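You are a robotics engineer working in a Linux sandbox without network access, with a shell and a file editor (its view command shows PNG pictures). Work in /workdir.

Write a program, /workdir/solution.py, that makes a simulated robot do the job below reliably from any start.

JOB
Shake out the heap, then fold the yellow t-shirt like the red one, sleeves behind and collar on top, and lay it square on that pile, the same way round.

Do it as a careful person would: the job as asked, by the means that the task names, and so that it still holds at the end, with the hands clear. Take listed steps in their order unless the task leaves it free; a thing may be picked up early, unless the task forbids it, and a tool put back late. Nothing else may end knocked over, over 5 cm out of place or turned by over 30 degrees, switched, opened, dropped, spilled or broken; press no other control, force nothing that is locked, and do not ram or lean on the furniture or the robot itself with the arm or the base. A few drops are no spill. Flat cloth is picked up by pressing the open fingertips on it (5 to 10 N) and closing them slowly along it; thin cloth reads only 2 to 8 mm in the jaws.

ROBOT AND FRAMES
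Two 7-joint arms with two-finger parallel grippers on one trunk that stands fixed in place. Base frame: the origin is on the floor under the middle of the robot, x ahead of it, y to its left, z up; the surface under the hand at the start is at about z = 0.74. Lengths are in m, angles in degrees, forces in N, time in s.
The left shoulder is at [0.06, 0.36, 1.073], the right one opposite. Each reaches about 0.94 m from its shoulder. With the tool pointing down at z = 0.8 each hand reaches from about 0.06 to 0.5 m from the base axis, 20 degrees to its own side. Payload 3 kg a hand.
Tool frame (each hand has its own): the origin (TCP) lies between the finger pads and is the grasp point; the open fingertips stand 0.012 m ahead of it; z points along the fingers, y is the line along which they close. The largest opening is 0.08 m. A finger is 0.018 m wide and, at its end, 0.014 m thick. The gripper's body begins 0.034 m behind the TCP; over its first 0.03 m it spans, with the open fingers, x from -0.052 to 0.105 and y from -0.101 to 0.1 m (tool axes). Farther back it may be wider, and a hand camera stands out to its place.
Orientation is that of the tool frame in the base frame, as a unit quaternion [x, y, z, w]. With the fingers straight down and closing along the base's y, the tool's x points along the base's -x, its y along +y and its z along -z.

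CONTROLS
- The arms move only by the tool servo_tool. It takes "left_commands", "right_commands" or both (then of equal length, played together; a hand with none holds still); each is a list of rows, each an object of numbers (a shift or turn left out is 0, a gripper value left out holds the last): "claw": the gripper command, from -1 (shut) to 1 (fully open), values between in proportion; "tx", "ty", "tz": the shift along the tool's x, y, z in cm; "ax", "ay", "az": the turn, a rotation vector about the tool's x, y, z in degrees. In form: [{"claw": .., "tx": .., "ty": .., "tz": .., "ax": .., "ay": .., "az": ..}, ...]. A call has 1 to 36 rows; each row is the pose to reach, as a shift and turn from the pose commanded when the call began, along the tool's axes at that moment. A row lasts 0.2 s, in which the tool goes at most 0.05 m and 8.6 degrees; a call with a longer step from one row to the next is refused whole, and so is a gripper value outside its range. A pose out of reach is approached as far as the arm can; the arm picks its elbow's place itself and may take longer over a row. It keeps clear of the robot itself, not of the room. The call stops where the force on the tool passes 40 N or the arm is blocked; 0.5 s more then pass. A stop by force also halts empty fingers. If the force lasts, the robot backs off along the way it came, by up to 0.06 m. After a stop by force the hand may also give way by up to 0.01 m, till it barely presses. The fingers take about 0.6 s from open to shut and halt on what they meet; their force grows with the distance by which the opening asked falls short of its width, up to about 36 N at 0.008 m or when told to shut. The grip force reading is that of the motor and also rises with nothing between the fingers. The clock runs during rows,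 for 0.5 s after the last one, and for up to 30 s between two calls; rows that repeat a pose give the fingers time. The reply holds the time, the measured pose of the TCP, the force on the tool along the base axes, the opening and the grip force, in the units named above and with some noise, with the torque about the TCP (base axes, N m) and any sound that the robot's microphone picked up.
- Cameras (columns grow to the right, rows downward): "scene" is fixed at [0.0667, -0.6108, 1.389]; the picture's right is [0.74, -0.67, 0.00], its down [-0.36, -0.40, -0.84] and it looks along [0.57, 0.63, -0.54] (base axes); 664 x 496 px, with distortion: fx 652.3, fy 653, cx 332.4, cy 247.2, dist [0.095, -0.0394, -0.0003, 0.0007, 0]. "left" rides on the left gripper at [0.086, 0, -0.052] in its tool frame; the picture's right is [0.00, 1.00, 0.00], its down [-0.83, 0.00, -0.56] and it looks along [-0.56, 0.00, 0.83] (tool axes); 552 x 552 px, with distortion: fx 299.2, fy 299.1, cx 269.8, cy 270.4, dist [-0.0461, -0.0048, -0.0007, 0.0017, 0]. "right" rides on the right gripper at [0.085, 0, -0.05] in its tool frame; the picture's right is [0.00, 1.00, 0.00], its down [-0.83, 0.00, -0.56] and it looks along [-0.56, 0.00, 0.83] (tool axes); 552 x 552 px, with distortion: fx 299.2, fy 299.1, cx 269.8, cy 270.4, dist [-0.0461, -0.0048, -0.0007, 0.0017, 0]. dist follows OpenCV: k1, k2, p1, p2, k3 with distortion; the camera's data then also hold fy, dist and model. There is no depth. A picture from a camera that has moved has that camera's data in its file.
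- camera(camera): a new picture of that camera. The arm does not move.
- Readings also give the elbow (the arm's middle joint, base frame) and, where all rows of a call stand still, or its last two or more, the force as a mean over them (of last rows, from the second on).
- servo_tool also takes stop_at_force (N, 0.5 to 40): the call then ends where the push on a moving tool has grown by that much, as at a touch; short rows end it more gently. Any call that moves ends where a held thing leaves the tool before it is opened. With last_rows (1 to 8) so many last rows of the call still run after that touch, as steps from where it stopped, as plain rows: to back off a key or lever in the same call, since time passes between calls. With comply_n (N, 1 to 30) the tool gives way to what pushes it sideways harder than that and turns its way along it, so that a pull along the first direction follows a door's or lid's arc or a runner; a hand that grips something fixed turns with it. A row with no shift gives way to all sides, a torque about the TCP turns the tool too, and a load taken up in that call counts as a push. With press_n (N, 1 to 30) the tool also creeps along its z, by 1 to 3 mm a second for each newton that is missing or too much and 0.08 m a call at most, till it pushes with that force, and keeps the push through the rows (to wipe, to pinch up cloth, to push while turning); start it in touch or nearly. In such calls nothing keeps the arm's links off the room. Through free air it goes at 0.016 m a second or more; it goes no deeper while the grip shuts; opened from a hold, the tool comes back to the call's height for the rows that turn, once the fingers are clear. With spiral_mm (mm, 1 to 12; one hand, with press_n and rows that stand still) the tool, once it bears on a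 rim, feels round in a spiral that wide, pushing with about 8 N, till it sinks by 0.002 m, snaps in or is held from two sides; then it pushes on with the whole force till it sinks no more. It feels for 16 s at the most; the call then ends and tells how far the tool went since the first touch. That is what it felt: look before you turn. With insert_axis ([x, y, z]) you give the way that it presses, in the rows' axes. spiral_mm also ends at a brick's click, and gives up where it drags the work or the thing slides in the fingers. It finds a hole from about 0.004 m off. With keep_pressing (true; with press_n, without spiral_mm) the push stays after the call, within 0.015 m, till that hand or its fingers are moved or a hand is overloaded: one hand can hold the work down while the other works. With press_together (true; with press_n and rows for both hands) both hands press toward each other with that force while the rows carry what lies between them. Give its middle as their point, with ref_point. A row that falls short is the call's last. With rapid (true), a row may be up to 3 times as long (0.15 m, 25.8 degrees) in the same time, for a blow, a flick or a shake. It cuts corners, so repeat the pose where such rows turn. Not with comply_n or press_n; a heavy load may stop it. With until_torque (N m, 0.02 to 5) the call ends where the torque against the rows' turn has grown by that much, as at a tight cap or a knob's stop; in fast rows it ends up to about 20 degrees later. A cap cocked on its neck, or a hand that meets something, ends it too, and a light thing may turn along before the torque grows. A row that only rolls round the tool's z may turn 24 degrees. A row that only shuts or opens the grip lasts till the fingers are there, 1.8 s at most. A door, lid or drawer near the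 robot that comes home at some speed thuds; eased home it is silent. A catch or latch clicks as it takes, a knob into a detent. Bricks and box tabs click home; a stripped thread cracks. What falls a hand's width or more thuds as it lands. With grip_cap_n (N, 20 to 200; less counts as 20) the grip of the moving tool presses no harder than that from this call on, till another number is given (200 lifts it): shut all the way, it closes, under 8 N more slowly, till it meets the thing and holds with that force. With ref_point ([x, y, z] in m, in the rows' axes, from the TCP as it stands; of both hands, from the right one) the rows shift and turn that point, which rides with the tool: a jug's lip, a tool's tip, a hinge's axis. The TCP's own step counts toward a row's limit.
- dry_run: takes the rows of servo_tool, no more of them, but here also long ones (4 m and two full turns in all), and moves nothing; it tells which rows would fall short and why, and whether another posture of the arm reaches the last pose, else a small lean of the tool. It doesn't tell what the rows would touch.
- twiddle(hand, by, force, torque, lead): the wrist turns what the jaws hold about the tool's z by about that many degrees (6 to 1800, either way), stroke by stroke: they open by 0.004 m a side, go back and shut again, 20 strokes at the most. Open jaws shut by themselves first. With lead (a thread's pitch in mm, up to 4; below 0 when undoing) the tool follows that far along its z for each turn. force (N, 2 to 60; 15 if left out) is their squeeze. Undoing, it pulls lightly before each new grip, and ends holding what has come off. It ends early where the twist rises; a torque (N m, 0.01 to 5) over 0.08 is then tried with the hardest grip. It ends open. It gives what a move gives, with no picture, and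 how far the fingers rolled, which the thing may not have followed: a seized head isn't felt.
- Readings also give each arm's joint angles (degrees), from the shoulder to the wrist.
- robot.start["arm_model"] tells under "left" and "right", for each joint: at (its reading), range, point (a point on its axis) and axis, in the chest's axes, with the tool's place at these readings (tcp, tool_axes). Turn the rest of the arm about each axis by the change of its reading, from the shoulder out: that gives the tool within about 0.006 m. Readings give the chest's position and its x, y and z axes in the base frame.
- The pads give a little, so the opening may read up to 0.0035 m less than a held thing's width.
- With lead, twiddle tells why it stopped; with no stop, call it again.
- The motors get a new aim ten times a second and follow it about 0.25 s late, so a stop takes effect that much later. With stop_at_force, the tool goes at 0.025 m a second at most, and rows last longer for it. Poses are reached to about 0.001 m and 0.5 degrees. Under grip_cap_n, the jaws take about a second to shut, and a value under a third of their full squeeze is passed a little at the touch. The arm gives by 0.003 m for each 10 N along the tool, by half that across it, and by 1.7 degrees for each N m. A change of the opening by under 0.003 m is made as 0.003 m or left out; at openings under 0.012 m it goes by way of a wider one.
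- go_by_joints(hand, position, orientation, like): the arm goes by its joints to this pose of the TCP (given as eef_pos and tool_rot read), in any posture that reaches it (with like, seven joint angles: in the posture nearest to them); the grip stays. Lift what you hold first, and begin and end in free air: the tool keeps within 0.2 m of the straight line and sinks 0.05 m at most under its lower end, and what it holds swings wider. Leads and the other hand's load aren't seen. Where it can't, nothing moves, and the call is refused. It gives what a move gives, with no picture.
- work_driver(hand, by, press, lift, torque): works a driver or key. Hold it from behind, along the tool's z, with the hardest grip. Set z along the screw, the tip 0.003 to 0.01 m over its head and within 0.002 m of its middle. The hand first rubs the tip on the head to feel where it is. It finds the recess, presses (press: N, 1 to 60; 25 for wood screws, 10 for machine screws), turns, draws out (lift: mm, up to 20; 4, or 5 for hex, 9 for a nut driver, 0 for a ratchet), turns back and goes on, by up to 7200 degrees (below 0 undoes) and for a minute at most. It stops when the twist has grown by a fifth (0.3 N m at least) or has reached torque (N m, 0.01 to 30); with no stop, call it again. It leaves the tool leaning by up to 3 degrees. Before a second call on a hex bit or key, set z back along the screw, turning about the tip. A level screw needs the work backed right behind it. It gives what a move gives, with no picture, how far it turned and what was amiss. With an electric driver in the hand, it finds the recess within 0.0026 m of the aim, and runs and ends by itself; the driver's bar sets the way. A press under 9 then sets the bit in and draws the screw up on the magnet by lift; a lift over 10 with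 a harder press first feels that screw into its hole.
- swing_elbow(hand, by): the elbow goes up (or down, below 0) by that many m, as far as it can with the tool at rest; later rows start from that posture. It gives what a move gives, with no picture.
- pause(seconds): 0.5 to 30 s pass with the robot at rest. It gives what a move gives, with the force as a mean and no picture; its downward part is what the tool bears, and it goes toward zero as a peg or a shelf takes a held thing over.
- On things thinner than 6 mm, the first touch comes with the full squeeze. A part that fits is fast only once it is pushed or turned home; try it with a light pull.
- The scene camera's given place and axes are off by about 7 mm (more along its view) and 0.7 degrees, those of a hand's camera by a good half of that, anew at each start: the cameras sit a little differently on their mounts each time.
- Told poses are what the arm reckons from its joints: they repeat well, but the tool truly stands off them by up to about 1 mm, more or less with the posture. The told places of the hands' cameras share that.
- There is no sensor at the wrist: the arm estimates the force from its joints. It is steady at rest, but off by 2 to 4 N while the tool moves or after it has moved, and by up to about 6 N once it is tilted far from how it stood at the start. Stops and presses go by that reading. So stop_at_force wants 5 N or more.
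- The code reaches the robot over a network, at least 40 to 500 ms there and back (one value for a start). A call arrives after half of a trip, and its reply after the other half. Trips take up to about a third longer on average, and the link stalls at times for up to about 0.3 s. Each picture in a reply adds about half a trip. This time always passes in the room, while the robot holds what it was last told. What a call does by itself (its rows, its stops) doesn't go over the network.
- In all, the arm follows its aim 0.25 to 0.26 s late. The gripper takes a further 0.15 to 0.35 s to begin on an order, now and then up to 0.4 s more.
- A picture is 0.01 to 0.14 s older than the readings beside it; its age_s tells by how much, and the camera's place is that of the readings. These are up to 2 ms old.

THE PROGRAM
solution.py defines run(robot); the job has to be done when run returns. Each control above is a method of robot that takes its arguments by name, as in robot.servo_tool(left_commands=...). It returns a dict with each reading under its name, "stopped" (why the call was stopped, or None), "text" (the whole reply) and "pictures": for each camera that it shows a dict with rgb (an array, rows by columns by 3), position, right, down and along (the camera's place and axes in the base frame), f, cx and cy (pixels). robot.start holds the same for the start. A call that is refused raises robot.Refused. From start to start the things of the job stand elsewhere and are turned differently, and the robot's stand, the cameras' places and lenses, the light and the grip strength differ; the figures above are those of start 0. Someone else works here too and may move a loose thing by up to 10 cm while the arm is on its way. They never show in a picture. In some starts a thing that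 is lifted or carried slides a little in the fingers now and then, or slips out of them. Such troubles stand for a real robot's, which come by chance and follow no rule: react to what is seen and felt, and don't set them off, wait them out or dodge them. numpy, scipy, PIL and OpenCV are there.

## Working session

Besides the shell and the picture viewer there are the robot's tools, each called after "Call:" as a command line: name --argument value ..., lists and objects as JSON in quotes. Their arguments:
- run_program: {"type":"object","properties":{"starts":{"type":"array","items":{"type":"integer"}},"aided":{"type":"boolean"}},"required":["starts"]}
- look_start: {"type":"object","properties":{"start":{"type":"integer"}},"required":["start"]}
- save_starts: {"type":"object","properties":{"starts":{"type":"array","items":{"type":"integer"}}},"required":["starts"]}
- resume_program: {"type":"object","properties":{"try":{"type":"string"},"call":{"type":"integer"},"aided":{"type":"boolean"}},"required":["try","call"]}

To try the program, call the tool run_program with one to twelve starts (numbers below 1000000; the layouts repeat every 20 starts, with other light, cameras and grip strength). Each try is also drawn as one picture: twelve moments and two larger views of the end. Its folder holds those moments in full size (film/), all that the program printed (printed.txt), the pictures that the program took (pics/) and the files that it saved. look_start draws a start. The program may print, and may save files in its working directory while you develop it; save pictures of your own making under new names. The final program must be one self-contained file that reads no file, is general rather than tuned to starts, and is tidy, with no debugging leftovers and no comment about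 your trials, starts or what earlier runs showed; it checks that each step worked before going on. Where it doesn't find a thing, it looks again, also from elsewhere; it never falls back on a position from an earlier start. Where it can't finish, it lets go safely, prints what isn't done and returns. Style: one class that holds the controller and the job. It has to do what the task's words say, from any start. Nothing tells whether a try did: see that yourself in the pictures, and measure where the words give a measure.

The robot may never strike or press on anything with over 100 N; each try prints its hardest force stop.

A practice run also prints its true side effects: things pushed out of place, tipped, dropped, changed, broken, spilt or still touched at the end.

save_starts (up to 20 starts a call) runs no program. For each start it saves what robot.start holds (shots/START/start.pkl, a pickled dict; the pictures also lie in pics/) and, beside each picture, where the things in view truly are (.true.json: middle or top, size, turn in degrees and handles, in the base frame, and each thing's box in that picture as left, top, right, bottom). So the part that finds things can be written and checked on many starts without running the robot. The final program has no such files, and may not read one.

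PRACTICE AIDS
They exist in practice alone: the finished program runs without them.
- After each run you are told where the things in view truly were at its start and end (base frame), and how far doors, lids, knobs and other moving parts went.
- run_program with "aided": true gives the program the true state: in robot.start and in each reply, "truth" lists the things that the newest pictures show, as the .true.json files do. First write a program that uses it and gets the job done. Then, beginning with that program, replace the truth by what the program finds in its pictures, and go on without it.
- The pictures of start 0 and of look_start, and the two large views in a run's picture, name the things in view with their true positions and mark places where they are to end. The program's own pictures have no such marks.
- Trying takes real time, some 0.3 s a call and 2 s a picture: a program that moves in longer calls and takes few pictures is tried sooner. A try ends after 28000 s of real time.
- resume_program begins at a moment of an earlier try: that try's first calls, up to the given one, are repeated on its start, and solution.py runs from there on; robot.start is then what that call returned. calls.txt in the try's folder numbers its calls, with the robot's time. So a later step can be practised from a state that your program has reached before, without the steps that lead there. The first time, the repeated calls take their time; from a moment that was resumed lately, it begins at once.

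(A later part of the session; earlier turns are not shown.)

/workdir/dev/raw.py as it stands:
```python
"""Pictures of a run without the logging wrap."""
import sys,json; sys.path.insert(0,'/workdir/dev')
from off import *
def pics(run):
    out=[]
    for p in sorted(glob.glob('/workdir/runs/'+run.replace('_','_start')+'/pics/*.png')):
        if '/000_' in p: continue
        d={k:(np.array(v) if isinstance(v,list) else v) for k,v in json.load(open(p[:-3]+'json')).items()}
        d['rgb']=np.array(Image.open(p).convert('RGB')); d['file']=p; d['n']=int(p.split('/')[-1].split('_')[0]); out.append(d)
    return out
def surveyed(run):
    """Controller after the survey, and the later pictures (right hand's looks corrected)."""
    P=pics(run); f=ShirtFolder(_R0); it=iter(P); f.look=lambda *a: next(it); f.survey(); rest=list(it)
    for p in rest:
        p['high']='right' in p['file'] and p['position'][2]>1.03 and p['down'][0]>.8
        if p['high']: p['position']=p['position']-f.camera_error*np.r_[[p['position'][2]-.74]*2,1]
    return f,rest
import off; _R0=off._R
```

View /workdir/pics/m.png

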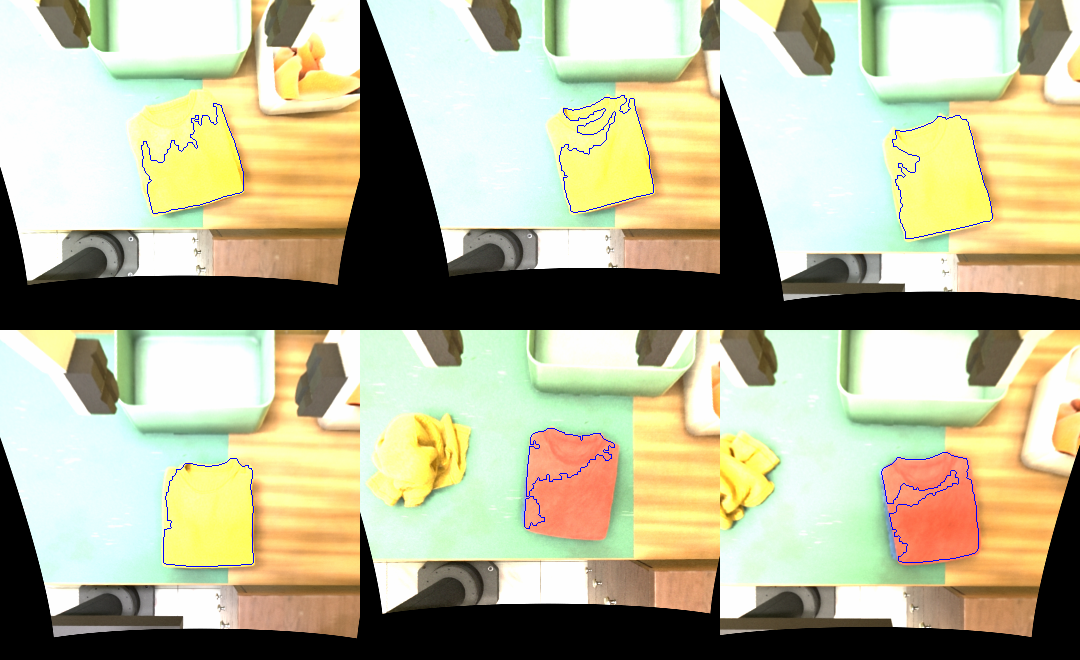

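```bash
cd /workdir; cat dev/core.py
```

```text
"""Shake out a heaped yellow t-shirt, fold it and lay it square on the pile of folded ones.

The shirt is spread on its front, its sides are folded in over the back and its collar end is carried over the hem.
It takes both hands to lay it on the pile, so the pile is slid within their reach and afterwards back to its place.
"""
import cv2
import numpy as np
from scipy.interpolate import CubicHermiteSpline
from scipy.ndimage import gaussian_filter1d
from scipy.spatial.transform import Rotation
from scipy.stats import trim_mean

HANDS = ("left", "right")
SIDE = {"left": 1.0, "right": -1.0}
OPEN, SHUT = 1.0, -1.0
TABLE_Z = 0.74
PILE_HEIGHT = 0.042
PACKET_HEIGHT = 0.022
CELL = 0.002                    # m per cell of the top-down map
MAP_X, MAP_Y = (0.12, 1.04), (-0.90, 0.50)
HAND_RIM = [(x, side * y, -0.05) for x, y in ((-0.052, 0.06), (-0.035, 0.102), (0.035, 0.102), (0.115, 0.025))
            for side in (1, -1)]
ELBOW_UP = [15, -7, 0, 143, 0, 44, -75]         # joint angles at the ready place
ELBOW_AJAR = [-90, 25, 106, 142, -32, 50, -51]
ELBOW_OUT = [-82, 44, 100, 139, -51, 62, -38]


def norm(v):
    return float(np.linalg.norm(v))


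def unit(v):
    return np.asarray(v, float) / max(norm(v), 1e-9)


def across(v):
    """The plane vector v turned a quarter turn to the left."""
    return np.array([-v[1], v[0]])


def heading(v):
    return float(np.degrees(np.arctan2(v[1], v[0])))


def direction(degrees):
    return np.array([np.cos(np.radians(degrees)), np.sin(np.radians(degrees))])


def wrap(degrees, about=0.0, period=360.0):
    return (degrees - about + period / 2) % period - period / 2 + about


class ShirtFolder:
    """Controller and job. A step that fails raises RuntimeError; heights count from the table."""

    def __init__(self, robot):
        self.robot = robot
        self.state = dict(robot.start)
        chest = np.array(robot.start["chest position"])
        self.shoulder = {h: chest + robot.start["arm_model"][h]["point"][0] for h in HANDS}
        self.yaw = {h: 0.0 for h in HANDS}
        self.lean = {h: np.zeros(2) for h in HANDS}
        self.grid = np.stack(np.meshgrid(np.arange(*MAP_X, CELL), np.arange(*MAP_Y, CELL), indexing="ij"), -1)
        self.near = self.far = self.left = None             # the table's edges
        self.middle = 0.0                                   # y of the work place
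        self.camera_error = np.zeros(3)                     # the right camera's tilt in x and y, and its height's error
        self.doubted = None                                 # a mask that a closer look did not bear out
        self.pile = self.home = self.pile_size = None       # the pile's and its home's (centre, heading)
        self.stacked = False

    # ------------------------------------------------------------------ motion

    @staticmethod
    def attitude(yaw, lean):
        """Fingers down, turned by yaw about the vertical, their tips then leant along a plane vector (degrees)."""
        return (Rotation.from_rotvec([lean[1], -lean[0], 0.0], degrees=True)
                * Rotation.from_euler("z", yaw, degrees=True) * Rotation.from_quat([0, 1, 0, 0]))

    @staticmethod
    def claw(opening):
        return opening / 0.04 - 1.0

    @staticmethod
    def over(point, height):
        return np.array([point[0], point[1], TABLE_Z + height])

    def place(self, hand):
        return np.array(self.state[hand + "_eef_pos"])

    def holds(self, hand):
        return 0.0012 < self.state[hand + "_finger_gap"] < 0.02

    def lean_to_reach(self, hand, point, lean=(0.0, 0.0), most=40):
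        """The lean nearest to the wished one that keeps the wrist within the arm's range, or None."""
        out = unit(point[:2] - self.shoulder[hand][:2])
        for extra in sorted(range(-most, most + 1), key=abs):
            trial = np.asarray(lean) + extra * out
            cos, sin = direction(norm(trial))
            axis = np.r_[unit(trial) * sin, -cos]
            arm = point - 0.207 * axis - self.shoulder[hand]
            if 0.235 < np.hypot(arm @ axis, norm(arm - (arm @ axis) * axis) - 0.088) < 0.705:
                return trial
        return None

    def into_wall(self, pose):
        """How far a hand at a pose would reach into the wall, or into the door that stands out beside the table."""
        if self.far is None:
            return 0.0
        rim = pose[:3] + self.attitude(pose[3], pose[4:]).apply(HAND_RIM)
        wall = self.far - np.interp(rim[:, 1] - self.left, [0.015, 0.04, 0.10], [0.008, 0.125, 0.16])
        return max(0.0, float((rim[:, 0] - wall).max()))

    @staticmethod
    def between(start, goal, step):
        """Evenly spaced poses after start up to goal; both hold x, y, z, yaw and lean for each hand."""
        turn = 160.0 * step if step < 0.05 else 22.0
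        rows = max(max(norm(change[:3]) / step, norm(change[3:]) / turn) for change in goal - start)
        count = max(1, int(np.ceil(rows - 1e-6)))
        return [start + (goal - start) * i / count for i in range(1, count + 1)]

    def move(self, ways, step=0.11, settle=1, **options):
        """Lead the hands together through waypoints (dicts with any of at, yaw, lean and claw)."""
        hands = list(ways)
        wish = last = np.array([np.r_[self.place(h), self.yaw[h], self.lean[h]] for h in hands])
        rows = []
        for k in range(max(map(len, ways.values()))):
            points = [way[min(k, len(way) - 1)] for way in ways.values()]
            goal = np.array([np.r_[point.get("at", old[:3]), point.get("yaw", old[3]), point.get("lean", old[4:])]
                             for point, old in zip(points, wish)])
            for poses in self.between(wish, goal, step):
                for hand, pose in zip(hands, poses):
                    lean = self.lean_to_reach(hand, pose[:3], pose[4:])
                    if lean is not None:
                        pose[4:] = lean
                    pose[0] -= self.into_wall(pose)
                rows += [(part, [point.get("claw") for point in points]) for part in self.between(last, poses, step)]
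                last = poses
            wish = goal
        rows += rows[-1:] * settle
        if step >= 0.05:
            options["rapid"] = True
        return all(self.play(hands, rows[first:first + 36], options) for first in range(0, len(rows), 36))

    def go(self, ways, **options):
        if not self.move(ways, **options):
            raise RuntimeError("a move was cut short")

    def play(self, hands, rows, options):
        """One servo call through poses given in the base frame; tells whether it ran to its end."""
        commands = {}
        for i, hand in enumerate(hands):
            back = Rotation.from_quat(self.state[hand + "_tool_rot"]).inv()
            commands[hand + "_commands"] = []
            for poses, claws in rows:
                shift = back.apply(poses[i, :3] - self.place(hand)) * 100.0
                turn = (back * self.attitude(poses[i, 3], poses[i, 4:])).as_rotvec(degrees=True)
                row = dict(zip(("tx", "ty", "tz", "ax", "ay", "az"), map(float, [*shift, *turn])))
                if claws[i] is not None:
                    row["claw"] = float(claws[i])
                commands[hand + "_commands"].append(row)
        reply = self.robot.servo_tool(**commands, **options)
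        self.state.update(reply)
        for i, hand in enumerate(hands):
            self.read_attitude(hand, [poses[i] for poses, _ in rows])
        return not reply["stopped"] and "out of reach" not in reply["text"]

    def read_attitude(self, hand, path):
        """Yaw and lean from the measured orientation, the yaw counted on from the nearest pose of the path."""
        measured = Rotation.from_quat(self.state[hand + "_tool_rot"])
        axis = measured.apply([0, 0, 1])
        self.lean[hand] = unit(axis[:2]) * np.degrees(np.arccos(np.clip(-axis[2], -1, 1)))
        yaw = heading((measured.inv() * self.attitude(0.0, self.lean[hand])).apply([1, 0, 0]))
        nearest = min(path[::-1], key=lambda pose: norm(pose[:3] - self.place(hand)) + abs(wrap(pose[3] - yaw)) / 500)
        self.yaw[hand] = wrap(yaw, nearest[3])

    @staticmethod
    def rest(hand):
        return dict(at=[0.38, SIDE[hand] * 0.42, 1.10], yaw=-SIDE[hand] * 45.0, lean=(0, 0), claw=OPEN)

    def back_off(self, hands):
        """Free arms that are stuck at the robot's body: each hand goes ahead and up."""
        for hand in hands:
            away = [dict(at=self.place(hand) + (ahead, 0.0, up)) for ahead, up in ((0.02, 0.013), (0.09, 0.1))]
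            self.move({hand: away}, step=0.03)

    def get_ready(self, **postures):
        """Bring the arms into known postures over the table; an elbow held out lets the hands work close together."""
        ready = {h: dict(at=[0.5, SIDE[h] * 0.24, 0.97], yaw=-SIDE[h] * 90.0, lean=(0, 0)) for h in postures}
        stuck = not self.move({h: [pose] for h, pose in ready.items()})
        if stuck:
            self.back_off(postures)
        for hand, joints in postures.items():
            if self.place(hand)[2] < TABLE_Z + 0.14:
                raise RuntimeError("an arm is stuck")
            if stuck or np.abs(np.subtract(self.state[hand + "_joint angles"], joints)).max() > 8:
                self.yaw[hand], self.lean[hand] = ready[hand]["yaw"], np.zeros(2)
                orientation = self.attitude(self.yaw[hand], self.lean[hand]).as_quat().tolist()
                self.state.update(self.robot.go_by_joints(hand=hand, position=ready[hand]["at"],
                                                          orientation=orientation, like=joints))

    # -------------------------------------------------------------- perception

    def picture(self, camera):
        return self.robot.camera(camera=camera)["pictures"][camera]

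    def look(self, point, height, facing=1):
        """A picture of the right hand's camera from over a point, facing ahead (1) or back (-1)."""
        rise = self.place("right")
        rise[2] = max(rise[2], TABLE_Z + 0.2)
        view = dict(at=self.over(point, height), yaw=90.0 - 90.0 * facing, lean=(-15 * facing, 0), claw=OPEN)
        ways = {"left": [self.rest("left")], "right": [dict(at=rise), view]}
        if not self.move(ways):
            self.back_off(HANDS)
            self.get_ready(left=ELBOW_UP, right=ELBOW_UP)
            self.go({**ways, "right": [view]})
        picture = self.picture("right")
        lever = facing * (picture["position"][2] - TABLE_Z)
        return {**picture, "position": picture["position"] - self.camera_error * (lever, lever, 1.0)}

    def overview(self, shift=(0.0, 0.0)):
        return self.look(np.array([min(self.near + 0.24, 0.57), self.middle - 0.04]) + shift, 0.49)

    def top_view(self, picture, height, grid=None):
        """The picture laid onto a level plane; black where it shows nothing."""
        grid = self.grid if grid is None else grid
        offset = np.concatenate([grid, np.full(grid.shape[:2] + (1,), TABLE_Z + height)], -1) - picture["position"]
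        depth = np.maximum(offset @ picture["along"], 1e-3)
        x, y = offset @ picture["right"] / depth, offset @ picture["down"] / depth
        k1, k2, p1, p2, k3 = picture.get("dist", np.zeros(5))
        r2 = np.minimum(x * x + y * y, 3.0)
        radial = 1 + r2 * (k1 + r2 * (k2 + r2 * k3))
        column = picture["f"] * (x * radial + 2 * p1 * x * y + p2 * (r2 + 2 * x * x)) + picture["cx"]
        row = picture.get("fy", picture["f"]) * (y * radial + p1 * (r2 + 2 * y * y) + 2 * p2 * x * y) + picture["cy"]
        view = cv2.remap(picture["rgb"], column.astype(np.float32), row.astype(np.float32), cv2.INTER_LINEAR)
        return view.astype(np.float32)

    def colours(self, picture, height):
        """Top-down masks of the green mat and of yellow and red cloth.

        Overexposed cloth looks paler. Pale yellow counts only in the work place, as the bare wood beside it is alike.
        """
        r, g, b = np.moveaxis(cv2.GaussianBlur(self.top_view(picture, height), (0, 0), 0.6) + 1.0, -1, 0)
        lit = r + g + b > 60
        pale_yellow = (g > 235) & (b < 0.75 * g) & (self.grid[..., 1] > self.middle - 0.4)
        pale_red = (r > 245) & (g < 0.8 * r) & (b > 0.76 * g) & (b < g)
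        return dict(green=lit & (g > 1.1 * r) & (g > 0.9 * b),
                    yellow=lit & (r > 0.97 * g) & ((g - b > 0.41 * r) | pale_yellow),
                    red=lit & (g < 0.55 * r) & (b > 0.6 * g) & (b < 0.7 * r) | pale_red)

    @staticmethod
    def largest(mask, opening=3):
        """The largest connected piece of a mask, without holes."""
        mask = cv2.morphologyEx(mask.astype(np.uint8), cv2.MORPH_OPEN, np.ones((opening, opening), np.uint8))
        outlines, _ = cv2.findContours(mask, cv2.RETR_EXTERNAL, cv2.CHAIN_APPROX_NONE)
        piece = np.zeros_like(mask)
        if outlines:
            cv2.drawContours(piece, [max(outlines, key=cv2.contourArea)], -1, 1, -1)
        return piece.astype(bool)

    def outline(self, mask):
        """Points along the rim of a mask, running with the mask on their left."""
        outlines, _ = cv2.findContours(mask.astype(np.uint8), cv2.RETR_EXTERNAL, cv2.CHAIN_APPROX_NONE)
        cells = max(outlines, key=len)[:, 0]
        rim = self.grid[cells[:, 1], cells[:, 0]]
        return rim if cv2.contourArea(rim.astype(np.float32), True) > 0 else rim[::-1]

    def sides(self, mask, origin, axis, stations):
        """The right and left limits of a mask at these distances along an axis."""
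        offset = self.grid[mask] - origin
        slices = [(offset @ across(axis))[np.abs(offset @ axis - station) < 0.003] for station in stations]
        return np.array([(part.min(), part.max()) if len(part) else (0.0, 0.0) for part in slices])

    def oblong(self, mask):
        """Centre, heading, length and reach to both sides of a roughly rectangular mask that lies along x."""
        points = self.grid[mask]
        if len(points) * CELL ** 2 < 0.005:
            raise RuntimeError("a folded shirt is not where it was seen last")
        centre, _, angle = cv2.minAreaRect(points.astype(np.float32))
        centre, angle = np.array(centre), wrap(angle, 0.0, 90.0)
        for _ in range(3):
            axis = direction(angle)
            along = (points - centre) @ axis
            stations = np.linspace(along.min() + 0.04, along.max() - 0.04, 15)
            limits = self.sides(mask, centre, axis, stations)
            slope, offset = np.polyfit(stations, limits.mean(1), 1)
            centre = centre + offset * across(axis) + (along.min() + along.max()) / 2 * axis
            angle += np.degrees(np.arctan(slope))
        return dict(centre=centre, heading=angle, length=float(np.ptp(along)), limits=limits * [-1, 1])

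    def seam(self, picture, line, depths, height):
        """The contrast of a dark seam that runs beside a line, between two distances to its left."""
        along = np.gradient(line, axis=0)
        normal = across(along.T).T / (np.linalg.norm(along, axis=1, keepdims=True) + 1e-9)
< truncated lines 295-647 >
...sult:
                lays.append(lay)
                released, misses, turned = result, 0, lay == "sideways" or turned and lay == "outward"
            else:
                misses += 1
        raise RuntimeError("the shirt does not come to lie flat")

    # ----------------------------------------------------------------- folding

    def flap(self, folds, mask, inset, rise, end, lean=0.0, thickness=0.005):
        """Carry edges of the cloth in an arc to their targets. folds: hand -> (edge, target, yaw)."""
        opening = inset + 0.005
        ways, grips = {}, {}
        for hand, (edge, target, yaw) in folds.items():
            way, radius = unit(target - edge), norm(target - edge) / 2 - inset
            grips[hand] = self.edge_grip(edge, way, inset, opening, yaw, (0.0, -SIDE[hand] * lean))
            ways[hand] = [dict(at=self.over((edge + target) / 2 - way * radius * direction(angle)[0],
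                                            0.016 + end * angle / 180 + rise * radius * direction(angle)[1]),
                               lean=grips[hand]["lean"]) for angle in range(30, 181, 30)]
        if self.pinch(grips, mask, opening, thickness):
            self.go(ways, step=0.045 if len(folds) == 2 else 0.03)
            if not all(self.holds(h) for h in folds):
                raise RuntimeError("the cloth slipped out of the fingers")
            self.let_go(folds, 0.04 * way, 0.027, unhook=len(folds) == 2)

    def fold_side(self, hand, shirt, mask, part):
        """Fold one side's "hem" or "sleeve" in over the back, or tuck in a "tip" that sticks out.

        Tells whether there was anything to do. Sleeves spring back a little and so are folded deeper, the more
        on a shirt that was turned over, where they lie doubled on top.
        """
        neck, axis, out = shirt["neck"], shirt["axis"], SIDE[hand] * across(shirt["axis"])
        stations = {"hem": [shirt["length"] - 0.04], "sleeve": [0.135, 0.145], "tip": np.linspace(0.05, 0.23, 19)}[part]
        reach = np.abs(self.sides(mask, neck, axis, stations)[:, int(hand == "left")])
        station, width = stations[reach.argmax()], reach.max() - 0.003
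        fold = self.pile_size[1] / 2 + 0.001
        if part == "tip":
            fold = np.abs(self.sides(mask, neck, axis, [0.25, 0.28])[:, int(hand == "left")]).mean()
            needed, inset, target = width > fold + 0.02, min(width - fold, 0.03), station * axis
        elif part == "sleeve":
            needed, inset = width > fold + 0.045, 0.03
            target = 0.11 * axis + (2 * (fold - (0.008 if shirt["turned"] else 0.005)) - width) * out
        else:
            needed, inset, target = width > fold + 0.04, 0.03, station * axis + (2 * fold - width) * out
        if needed:
            edge = neck + station * axis + width * out
            self.flap({hand: (edge, neck + target, heading(axis))}, mask, inset, 0.85, 0.012)
        return needed

    def fold_sides(self, shirt):
        """Fold both sides in over the back, first at the hem and then at the sleeves."""
        self.get_ready(right=ELBOW_UP)
        for _ in range(7):
            _, mask = self.see_shirt()
            if norm(np.mean(self.neck_points(mask, shirt["neck"], shirt["axis"]), axis=0) - shirt["neck"]) > 0.025:
                raise RuntimeError("the shirt has shifted")
            for part in ("hem", "sleeve", "tip"):
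                folded = [self.fold_side(hand, shirt, mask, part) for hand in HANDS]
                if any(folded):
                    break
            else:
                return

    def check_shape(self, picture, height, lengths, slack, taper=0.035):
        """Measure the folded shirt; make sure that it has the pile's width, such a length and straight sides."""
        shape = self.oblong(self.cloth_mask(picture, height))
        excess = shape["limits"] - self.pile_size[1] / 2
        if not (-0.005 - slack < np.median(excess.sum(1)) < 0.025 + slack
                and lengths[0] - slack < shape["length"] < lengths[1] + slack):
            raise RuntimeError("the fold has not the size of the pile")
        if (excess.max(0) - np.median(excess, axis=0)).max() > 0.013 + slack or np.ptp(excess.sum(1)) > taper + slack:
            raise RuntimeError("the fold is not square")
        return shape

    def fold_across(self, slack):
        """Carry the collar end over the hem, which brings the front up."""
        for _ in range(4):
            picture, mask = self.see_shirt(0.012)
            if self.oblong(mask)["length"] < 0.39:
                lengths = self.pile_size[0] + np.array([-0.008, 0.036])
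                return self.check_shape(picture, PACKET_HEIGHT, lengths, slack + 0.005)
            strip = self.check_shape(picture, 0.012, (0.39, 0.47), slack + 0.002, taper=0.055)
            axis = direction(strip["heading"])
            neck = strip["centre"] - strip["length"] / 2 * axis
            folds = {h: (neck + 0.015 * axis + SIDE[h] * 0.07 * across(axis),
                         neck + (2 * self.pile_size[0] + 0.037) * axis + SIDE[h] * 0.073 * across(axis),
                         strip["heading"] - SIDE[h] * 90.0) for h in HANDS}
            self.get_ready(left=ELBOW_UP, right=ELBOW_OUT)
            self.flap(folds, mask, 0.036, 0.6, 0.018, lean=8.0, thickness=0.008)
        raise RuntimeError("the collar end cannot be picked up")

    # ---------------------------------------------------------------- stacking

    def push_pose(self, centre, angle, side, gap, height):
        """The right hand with its open fingertips beside the pile, to push it to the left (1) or the right (-1)."""
        way, lean = side * across(direction(angle)), 12.0 if side > 0 else 27.0
        cos, sin = direction(lean)
        behind = self.pile_size[1] / 2 + 0.011 + gap + 0.009 * cos + 0.012 * sin
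        return dict(at=self.over(centre - behind * way, height + 0.012 * cos + 0.009 * sin),
                    yaw=angle - side * 90.0, lean=lean * way, claw=OPEN)

    def push_pile(self, mask, goal, angle):
        """Steer the pile to a place, always pushing square to its side."""
        (start, turned), side = self.pile, np.sign(goal[1] - self.pile[0][1])
        ends = sorted([(start[1], start[0], turned), (goal[1], goal[0], angle)])
        y, x, angles = np.transpose(ends)
        course = CubicHermiteSpline(y, x, -np.tan(np.radians(angles)))
        poses = [(np.array([course(at), at]), -np.degrees(np.arctan(course(at, 1))))
                 for at in np.linspace(start[1], goal[1], 2 + int(abs(goal[1] - start[1]) / 0.04))]
        self.go({"right": [self.push_pose(*poses[0], side, 0.025, height) for height in (0.18, 0.075)]})
        if self.has_moved("right", mask, *self.pile_top(), start, 0.15):
            return
        self.home = self.home or self.pile
        approach = [self.push_pose(*poses[0], side, gap, 0.003) for gap in (0.025, 0.008)]
        if self.move({"right": approach}, step=0.018, settle=0):
            self.move({"right": [self.push_pose(*pose, side, 0.0, 0.003) for pose in poses[1:]]}, step=0.0105)
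        back = np.r_[-side * across(direction(self.yaw["right"] + side * 90.0)), 0.0]
        self.pile = (self.place("right")[:2] - 0.11 * back[:2], angle)
        self.move({"right": [dict(at=self.place("right") + 0.02 * back + [0, 0, 0.01]),
                             dict(at=self.place("right") + 0.03 * back + [0, 0, 0.15])]}, step=0.048, settle=0)

    def slide_pile(self, goal, angle, tolerance, run_up):
        """Slide the pile to a place; where it is too near to be steered, it is first backed off by run_up."""
        self.get_ready(right=ELBOW_UP)
        for _ in range(8):
            picture, mask = self.see_pile()
            miss, turn = np.abs(goal - self.pile[0]), abs(angle - self.pile[1])
            if miss.max() < tolerance and turn < 300.0 * tolerance:
                return picture
            if miss[1] > 3.0 * miss[0] + 0.005 * turn:
                self.push_pile(mask, goal, angle)
            else:
                self.push_pile(mask, goal + (0.0, run_up), angle)
        raise RuntimeError("the pile does not slide to its place")

    def fetch_pile(self, packet):
        """Slide the pile in front of the folded shirt, where both hands reach it."""
        angle = float(np.clip(packet["heading"], -2.0, 3.0))
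        goal = packet["centre"] - (packet["length"] / 2 + 0.165) * direction(angle)
        self.slide_pile(np.array([max(goal[0], self.near + 0.055), goal[1]]), angle, 0.022, -0.22)

    def take_packet(self):
        """Take the folded shirt by the corners of its fold; gives the picture that it was found in."""
        for _ in range(4):
            picture, mask = self.see_shirt(0.015)
            packet = self.oblong(mask)
            axis, asides = direction(packet["heading"]), [SIDE[h] * 0.07 for h in HANDS]
            depths = self.sides(mask, packet["centre"], across(axis), asides)[:, 1]
            grips = {h: self.edge_grip(packet["centre"] + aside * across(axis) - depth * axis, axis, 0.028, 0.036,
                                       packet["heading"] - SIDE[h] * 90.0, (0.0, -SIDE[h] * 8.0))
                     for h, aside, depth in zip(HANDS, asides, depths)}
            self.get_ready(left=ELBOW_UP, right=ELBOW_AJAR)
            if self.pinch(grips, mask, 0.036, 0.012):
                return picture
        raise RuntimeError("the folded shirt cannot be picked up")

    def pile_creep(self):
        """How far the pile has been dragged along by the shirt, as the hands' cameras see its near end."""
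        creeps = []
        for hand in HANDS:
            end = self.grid[self.largest(self.colours(self.picture(hand), PILE_HEIGHT - 0.008)["red"])]
            if len(end) > 100:
                creeps.append(np.percentile((self.pile[0] - end) @ direction(self.pile[1]), 99) - self.pile_size[0] / 2)
        creeps = [creep for creep in creeps if -0.012 < creep < 0.04]
        return float(np.mean(creeps)) if creeps else 0.0

    def stack(self):
        """Lift the folded shirt by its fold and draw it onto the pile, following the pile where that gives way."""
        pile = self.oblong(self.cloth_mask(self.take_packet(), PILE_HEIGHT, "red"))
        self.pile, way = (pile["centre"], pile["heading"]), direction(pile["heading"])
        half = norm(self.place("left") - self.place("right")) / 2 + 0.002

        def above(hand, ahead, height):
            at = self.pile[0] + (ahead - self.pile_size[0] / 2) * way + SIDE[hand] * half * across(way)
            return dict(at=self.over(at, PILE_HEIGHT + height), yaw=self.pile[1] - SIDE[hand] * 90.0,
                        lean=(0.0, -SIDE[hand] * 8.0))

        self.go({h: [dict(at=self.place(h) + [0.0, 0.0, 0.05]), dict(at=self.place(h) + [-0.03, 0.0, 0.09]),
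                     above(h, 0.21, 0.105), above(h, 0.13, 0.105), above(h, 0.045, 0.05)] for h in HANDS}, step=0.03)
        self.pile = (self.pile[0] - self.pile_creep() * way, self.pile[1])
        self.move({h: [above(h, 0.022, 0.04), above(h, 0.013, 0.026)] for h in HANDS}, step=0.02)
        self.let_go(HANDS, opening=0.04)

    def check_stack(self, slack):
        """Make sure that the shirt covers the pile, neatly folded and with its collar on top."""
        self.stacked = False
        picture, height = self.look(self.pile[0], 0.36), PILE_HEIGHT + PACKET_HEIGHT - 0.004
        packet = self.check_shape(picture, height, self.pile_size[0] + np.array([-0.004, 0.024]), slack + 0.002)
        way = direction(packet["heading"])
        red = self.grid[self.colours(picture, PILE_HEIGHT)["red"]] - packet["centre"]
        beyond = (np.abs(red @ np.c_[way, across(way)]) - np.divide(self.pile_size, 2)).max(1)
        if np.count_nonzero((beyond > 0.022 + slack) & (beyond < 0.1)) > 25:
            raise RuntimeError("the shirt does not lie square on the pile")
        neck = packet["centre"] + packet["length"] / 2 * way
        if self.neckline(picture, neck, -way, height + 0.004, 0.015 + slack) < 0.045 - slack:
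            raise RuntimeError("the collar does not show in the middle")
        self.stacked = True

    def uncover_pile(self):
        """Lift a badly laid shirt from the pile, back to the work place."""
        for _ in range(4):
            mask = self.cloth_mask(self.look(self.pile[0], 0.36), PILE_HEIGHT + 0.012)
            points = self.grid[cv2.erode(mask.astype(np.uint8), np.ones((11, 11), np.uint8)) > 0]
            distance = np.linalg.norm(points - self.pile[0], axis=1)
            if not (distance < 0.095).any():
                return
            self.get_ready(right=ELBOW_UP)
            grip = dict(at=points[distance.argmin()], yaw=0.0, lean=(0, 0), draw=(0, 0))
            if self.pinch({"right": grip}, mask, 0.04, PILE_HEIGHT + 0.01):
                first, last = ((self.near + 0.36, self.middle + aside) for aside in (0.07, -0.17))
                self.move({"right": [dict(at=self.over(at, height)) for at, height in
                                     ((grip["at"], 0.42), (first, 0.42), (first, 0.26), (last, 0.05))]}, step=0.07)
                self.let_go(["right"])
        raise RuntimeError("the shirt lies badly on the pile")

    # --------------------------------------------------------------------- job

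    def restore_pile(self):
        """Have the pile where it stood at first, with nothing on it but a neatly folded shirt."""
        if self.pile is None:
            self.survey()
            self.see_pile()
        elif not self.stacked:
            self.uncover_pile()
        if self.home:
            self.slide_pile(*self.home, 0.021, 0.22)
            self.home = None

    def finish(self, slack):
        """Do what is left of the job; slack widens the tolerances."""
        self.restore_pile()
        if not self.stacked:
            self.fold_sides(self.lay_flat())
            self.fetch_pile(self.fold_across(slack))
            self.stack()
            self.check_stack(slack)
            self.restore_pile()
        self.check_stack(slack + 0.004)

    def succeeds(self, step, *arguments):
        """Run a step; after a failure the hands let go."""
        try:
            step(*arguments)
            return True
        except (RuntimeError, ValueError, self.robot.Refused) as trouble:
            print("Trouble:", trouble)
            self.put_down()
            return False

    def do_job(self):
        if any(self.succeeds(self.finish, slack) for slack in (0.0, 0.0, 0.003, 0.006, 0.012)):
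            print("Done: the yellow t-shirt lies folded on the pile.")
        else:
            print("Not done: the yellow t-shirt does not lie neatly folded on the pile.")
            if not self.succeeds(self.restore_pile):
                print("Not done: the pile may not stand where it stood.")
        self.move({h: [dict(at=self.place(h) + [0, 0, 0.03]), self.rest(h)] for h in HANDS})


def run(robot):
    ShirtFolder(robot).do_job()
```

```bash
cd /workdir; cat dev/br3.py dev/br4.py dev/bright.py; ls; ls dev
```

```text
from bright import *
import core8
def old(f):
    o=core8.ShirtFolder.__new__(core8.ShirtFolder); o.__dict__.update(f.__dict__); return o
def sh(s): return np.r_[s['centre']*1000,s['heading'],s['length']*1000,np.median(s['limits'].sum(1))*1000]
for k,f,P in lanes():
    if k==143: continue
    o=old(f); gain=208/np.median([level(p['rgb']) for p in P if p['high']]); out=[]
    B=lambda p:bright(p,gain)
    r0=sh(o.oblong(o.cloth_mask(P[0],PILE_HEIGHT,'red'))); out.append('red %.0f %.0f'%tuple(np.abs(sh(f.oblong(f.cloth_mask(p,PILE_HEIGHT,'red')))-r0).max() for p in (P[0],B(P[0]))))
    O=[p for p in P if p['high'] and p['position'][2]>1.28]; d=[]
    for p in O:
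        m=o.cloth_mask(p,.005); d.append([(m^f.cloth_mask(q,.005)).sum()/m.sum()*100 for q in (p,B(p))])
    out.append('mask%% %.1f %.1f'%tuple(np.max(d,0)))
    for i,p in enumerate(P):
        if p['high'] and p['position'][2]<1.09:
            s=o.flat_shirt(o.cloth_mask(P[i-1],.005))
            if s: out.append('neck %.0f %.0f %.0f/%.0f'%tuple(1000*g.neckline(q,s['neck'],s['axis'],.005) for g,q in ((o,p),(f,p),(o,B(p)),(f,B(p)))))
    if k!=145:
        p=P[-1]; s=o.oblong(o.cloth_mask(p,.06)); way=direction(s['heading']); neck=s['centre']+s['length']/2*way
        out.append('end %.0f %.0f'%tuple(np.abs(sh(f.oblong(f.cloth_mask(q,.06)))-sh(s)).max() for q in (p,B(p))))
        out.append('collar %.0f %.0f %.0f/%.0f'%tuple(1000*g.neckline(q,neck,-way,.064,.015) for g,q in ((o,p),(f,p),(o,B(p)),(f,B(p)))))
    H=[]
    for p in O[:6]:
        m=o.cloth_mask(p,.005); c=o.corners(m); H.append(''.join('01'[g.find_hem(q,m,c) is not None] for g,q in ((o,p),(f,p),(f,B(p)))))
    print(k,*out,'hem',*H,sep=' | ',flush=True)
from bright import *
T=[]
for r,i,c,h in (('048_141',-1,'yellow',.06),('048_139',-1,'yellow',.06),('047_131',-1,'yellow',.06),('048_138',-1,'yellow',.06),('048_147',0,'red',.042),('047_129',0,'red',.042)):
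    f,P=surveyed(r); q=bright(P[i],208/np.median([level(p['rgb']) for p in P if p['high']])); v=f.top_view(q,h).astype('u1'); m=f.cloth_mask(q,h,c)
    cs,_=cv2.findContours(m.astype('u1'),0,1); v=np.ascontiguousarray(v); cv2.drawContours(v,cs,-1,(0,0,255),1); T.append(v[:330,20:380][::-1,::-1]); print(r,level(q['rgb']))
Image.fromarray(np.vstack([np.hstack(T[:3]),np.hstack(T[3:6])])).save('/workdir/pics/m.png')
"""Cache of looks from unaided runs, and a brightening model."""
import sys; sys.path.insert(0,'/workdir/dev')
from raw import *
def level(rgb):
    r,g,b=np.moveaxis(rgb.astype(float),-1,0); m=(g>1.15*r)&(g>1.05*b)&(g>60); return np.median(r[m]) if m.sum()>500 else np.nan
def bright(p,k):
    rng=np.random.default_rng(0); x=p['rgb'].astype(np.float32); s=cv2.GaussianBlur(x,(0,0),.7)
    return {**p,'rgb':np.clip(s*k+(x-s)*k**.5,0,254).round().astype('u1')}
def lanes(runs=('047','048')):
    for run in runs:
        for d in sorted(glob.glob(f'/workdir/runs/{run}_start*')):
            k=d.split('start')[1]; f,P=surveyed(f'{run}_{k}'); yield int(k),f,P
if __name__=='__main__':
    T=[]
    for k,f,P in lanes(('042','047','048')[1:]):
        L=[level(p['rgb']) for p in P if p['high']]; print(k,'first %.0f overview %.0f last %.0f'%(L[0],np.median(L),L[-1]))
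    f,P=surveyed('048_143')
    for p in P[:2]:
        v=cv2.GaussianBlur(f.top_view(p,.04),(0,0),.6)+1; r,g,b=np.moveaxis(v,-1,0); x,y=f.grid[...,0],f.grid[...,1]
        wood=(x>.3)&(x<.58)&(y<-.68)&(y>-.85)&(r>50); red=(np.hypot(x-.416,y+.557)<.075)
        q=lambda a:np.percentile(a,[.5,5,50,95,99.5]).round(2)
        print('wood (g-b)/r',q(((g-b)/r)[wood]),'g/r',q((g/r)[wood]),'b/g',q((b/g)[wood])); print('red g/r',q((g/r)[red]),'b/g',q((b/g)[red]))
dev
pics
runs
shots
solution.py
start0
arm.py
b.sh
br2.py
br3.py
br4.py
bright.py
chk.py
chk2.py
core.py
core0.py
core1.py
core2.py
core3.py
core4.py
core5.py
core5b.py
core6.py
core7.py
core8.py
disp.py
ev1.py
ev2.py
exp.py
expo.pkl
expo.py
fin.py
geo.py
hem.py
k145.py
kin.py
kpush.py
kpush2.py
kpush3.py
kpush4.py
kstack.py
kstack2.py
kstack3.py
len.py
lib.py
mk.sh
mock.py
mock2.py
mont.py
off.py
om.py
ov.py
prim.py
prof.py
raw.py
rb.py
rec.py
selfc.py
seq.py
seq2.py
slv.py
st.py
stk.py
t1.py
t2.py
t3.py
t_cross.py
t_cross2.py
t_hem.py
t_push.py
t_push2.py
t_stack.py
t_survey.py
tab.py
tip.py
wrap.py
xf.py
xg.py
```

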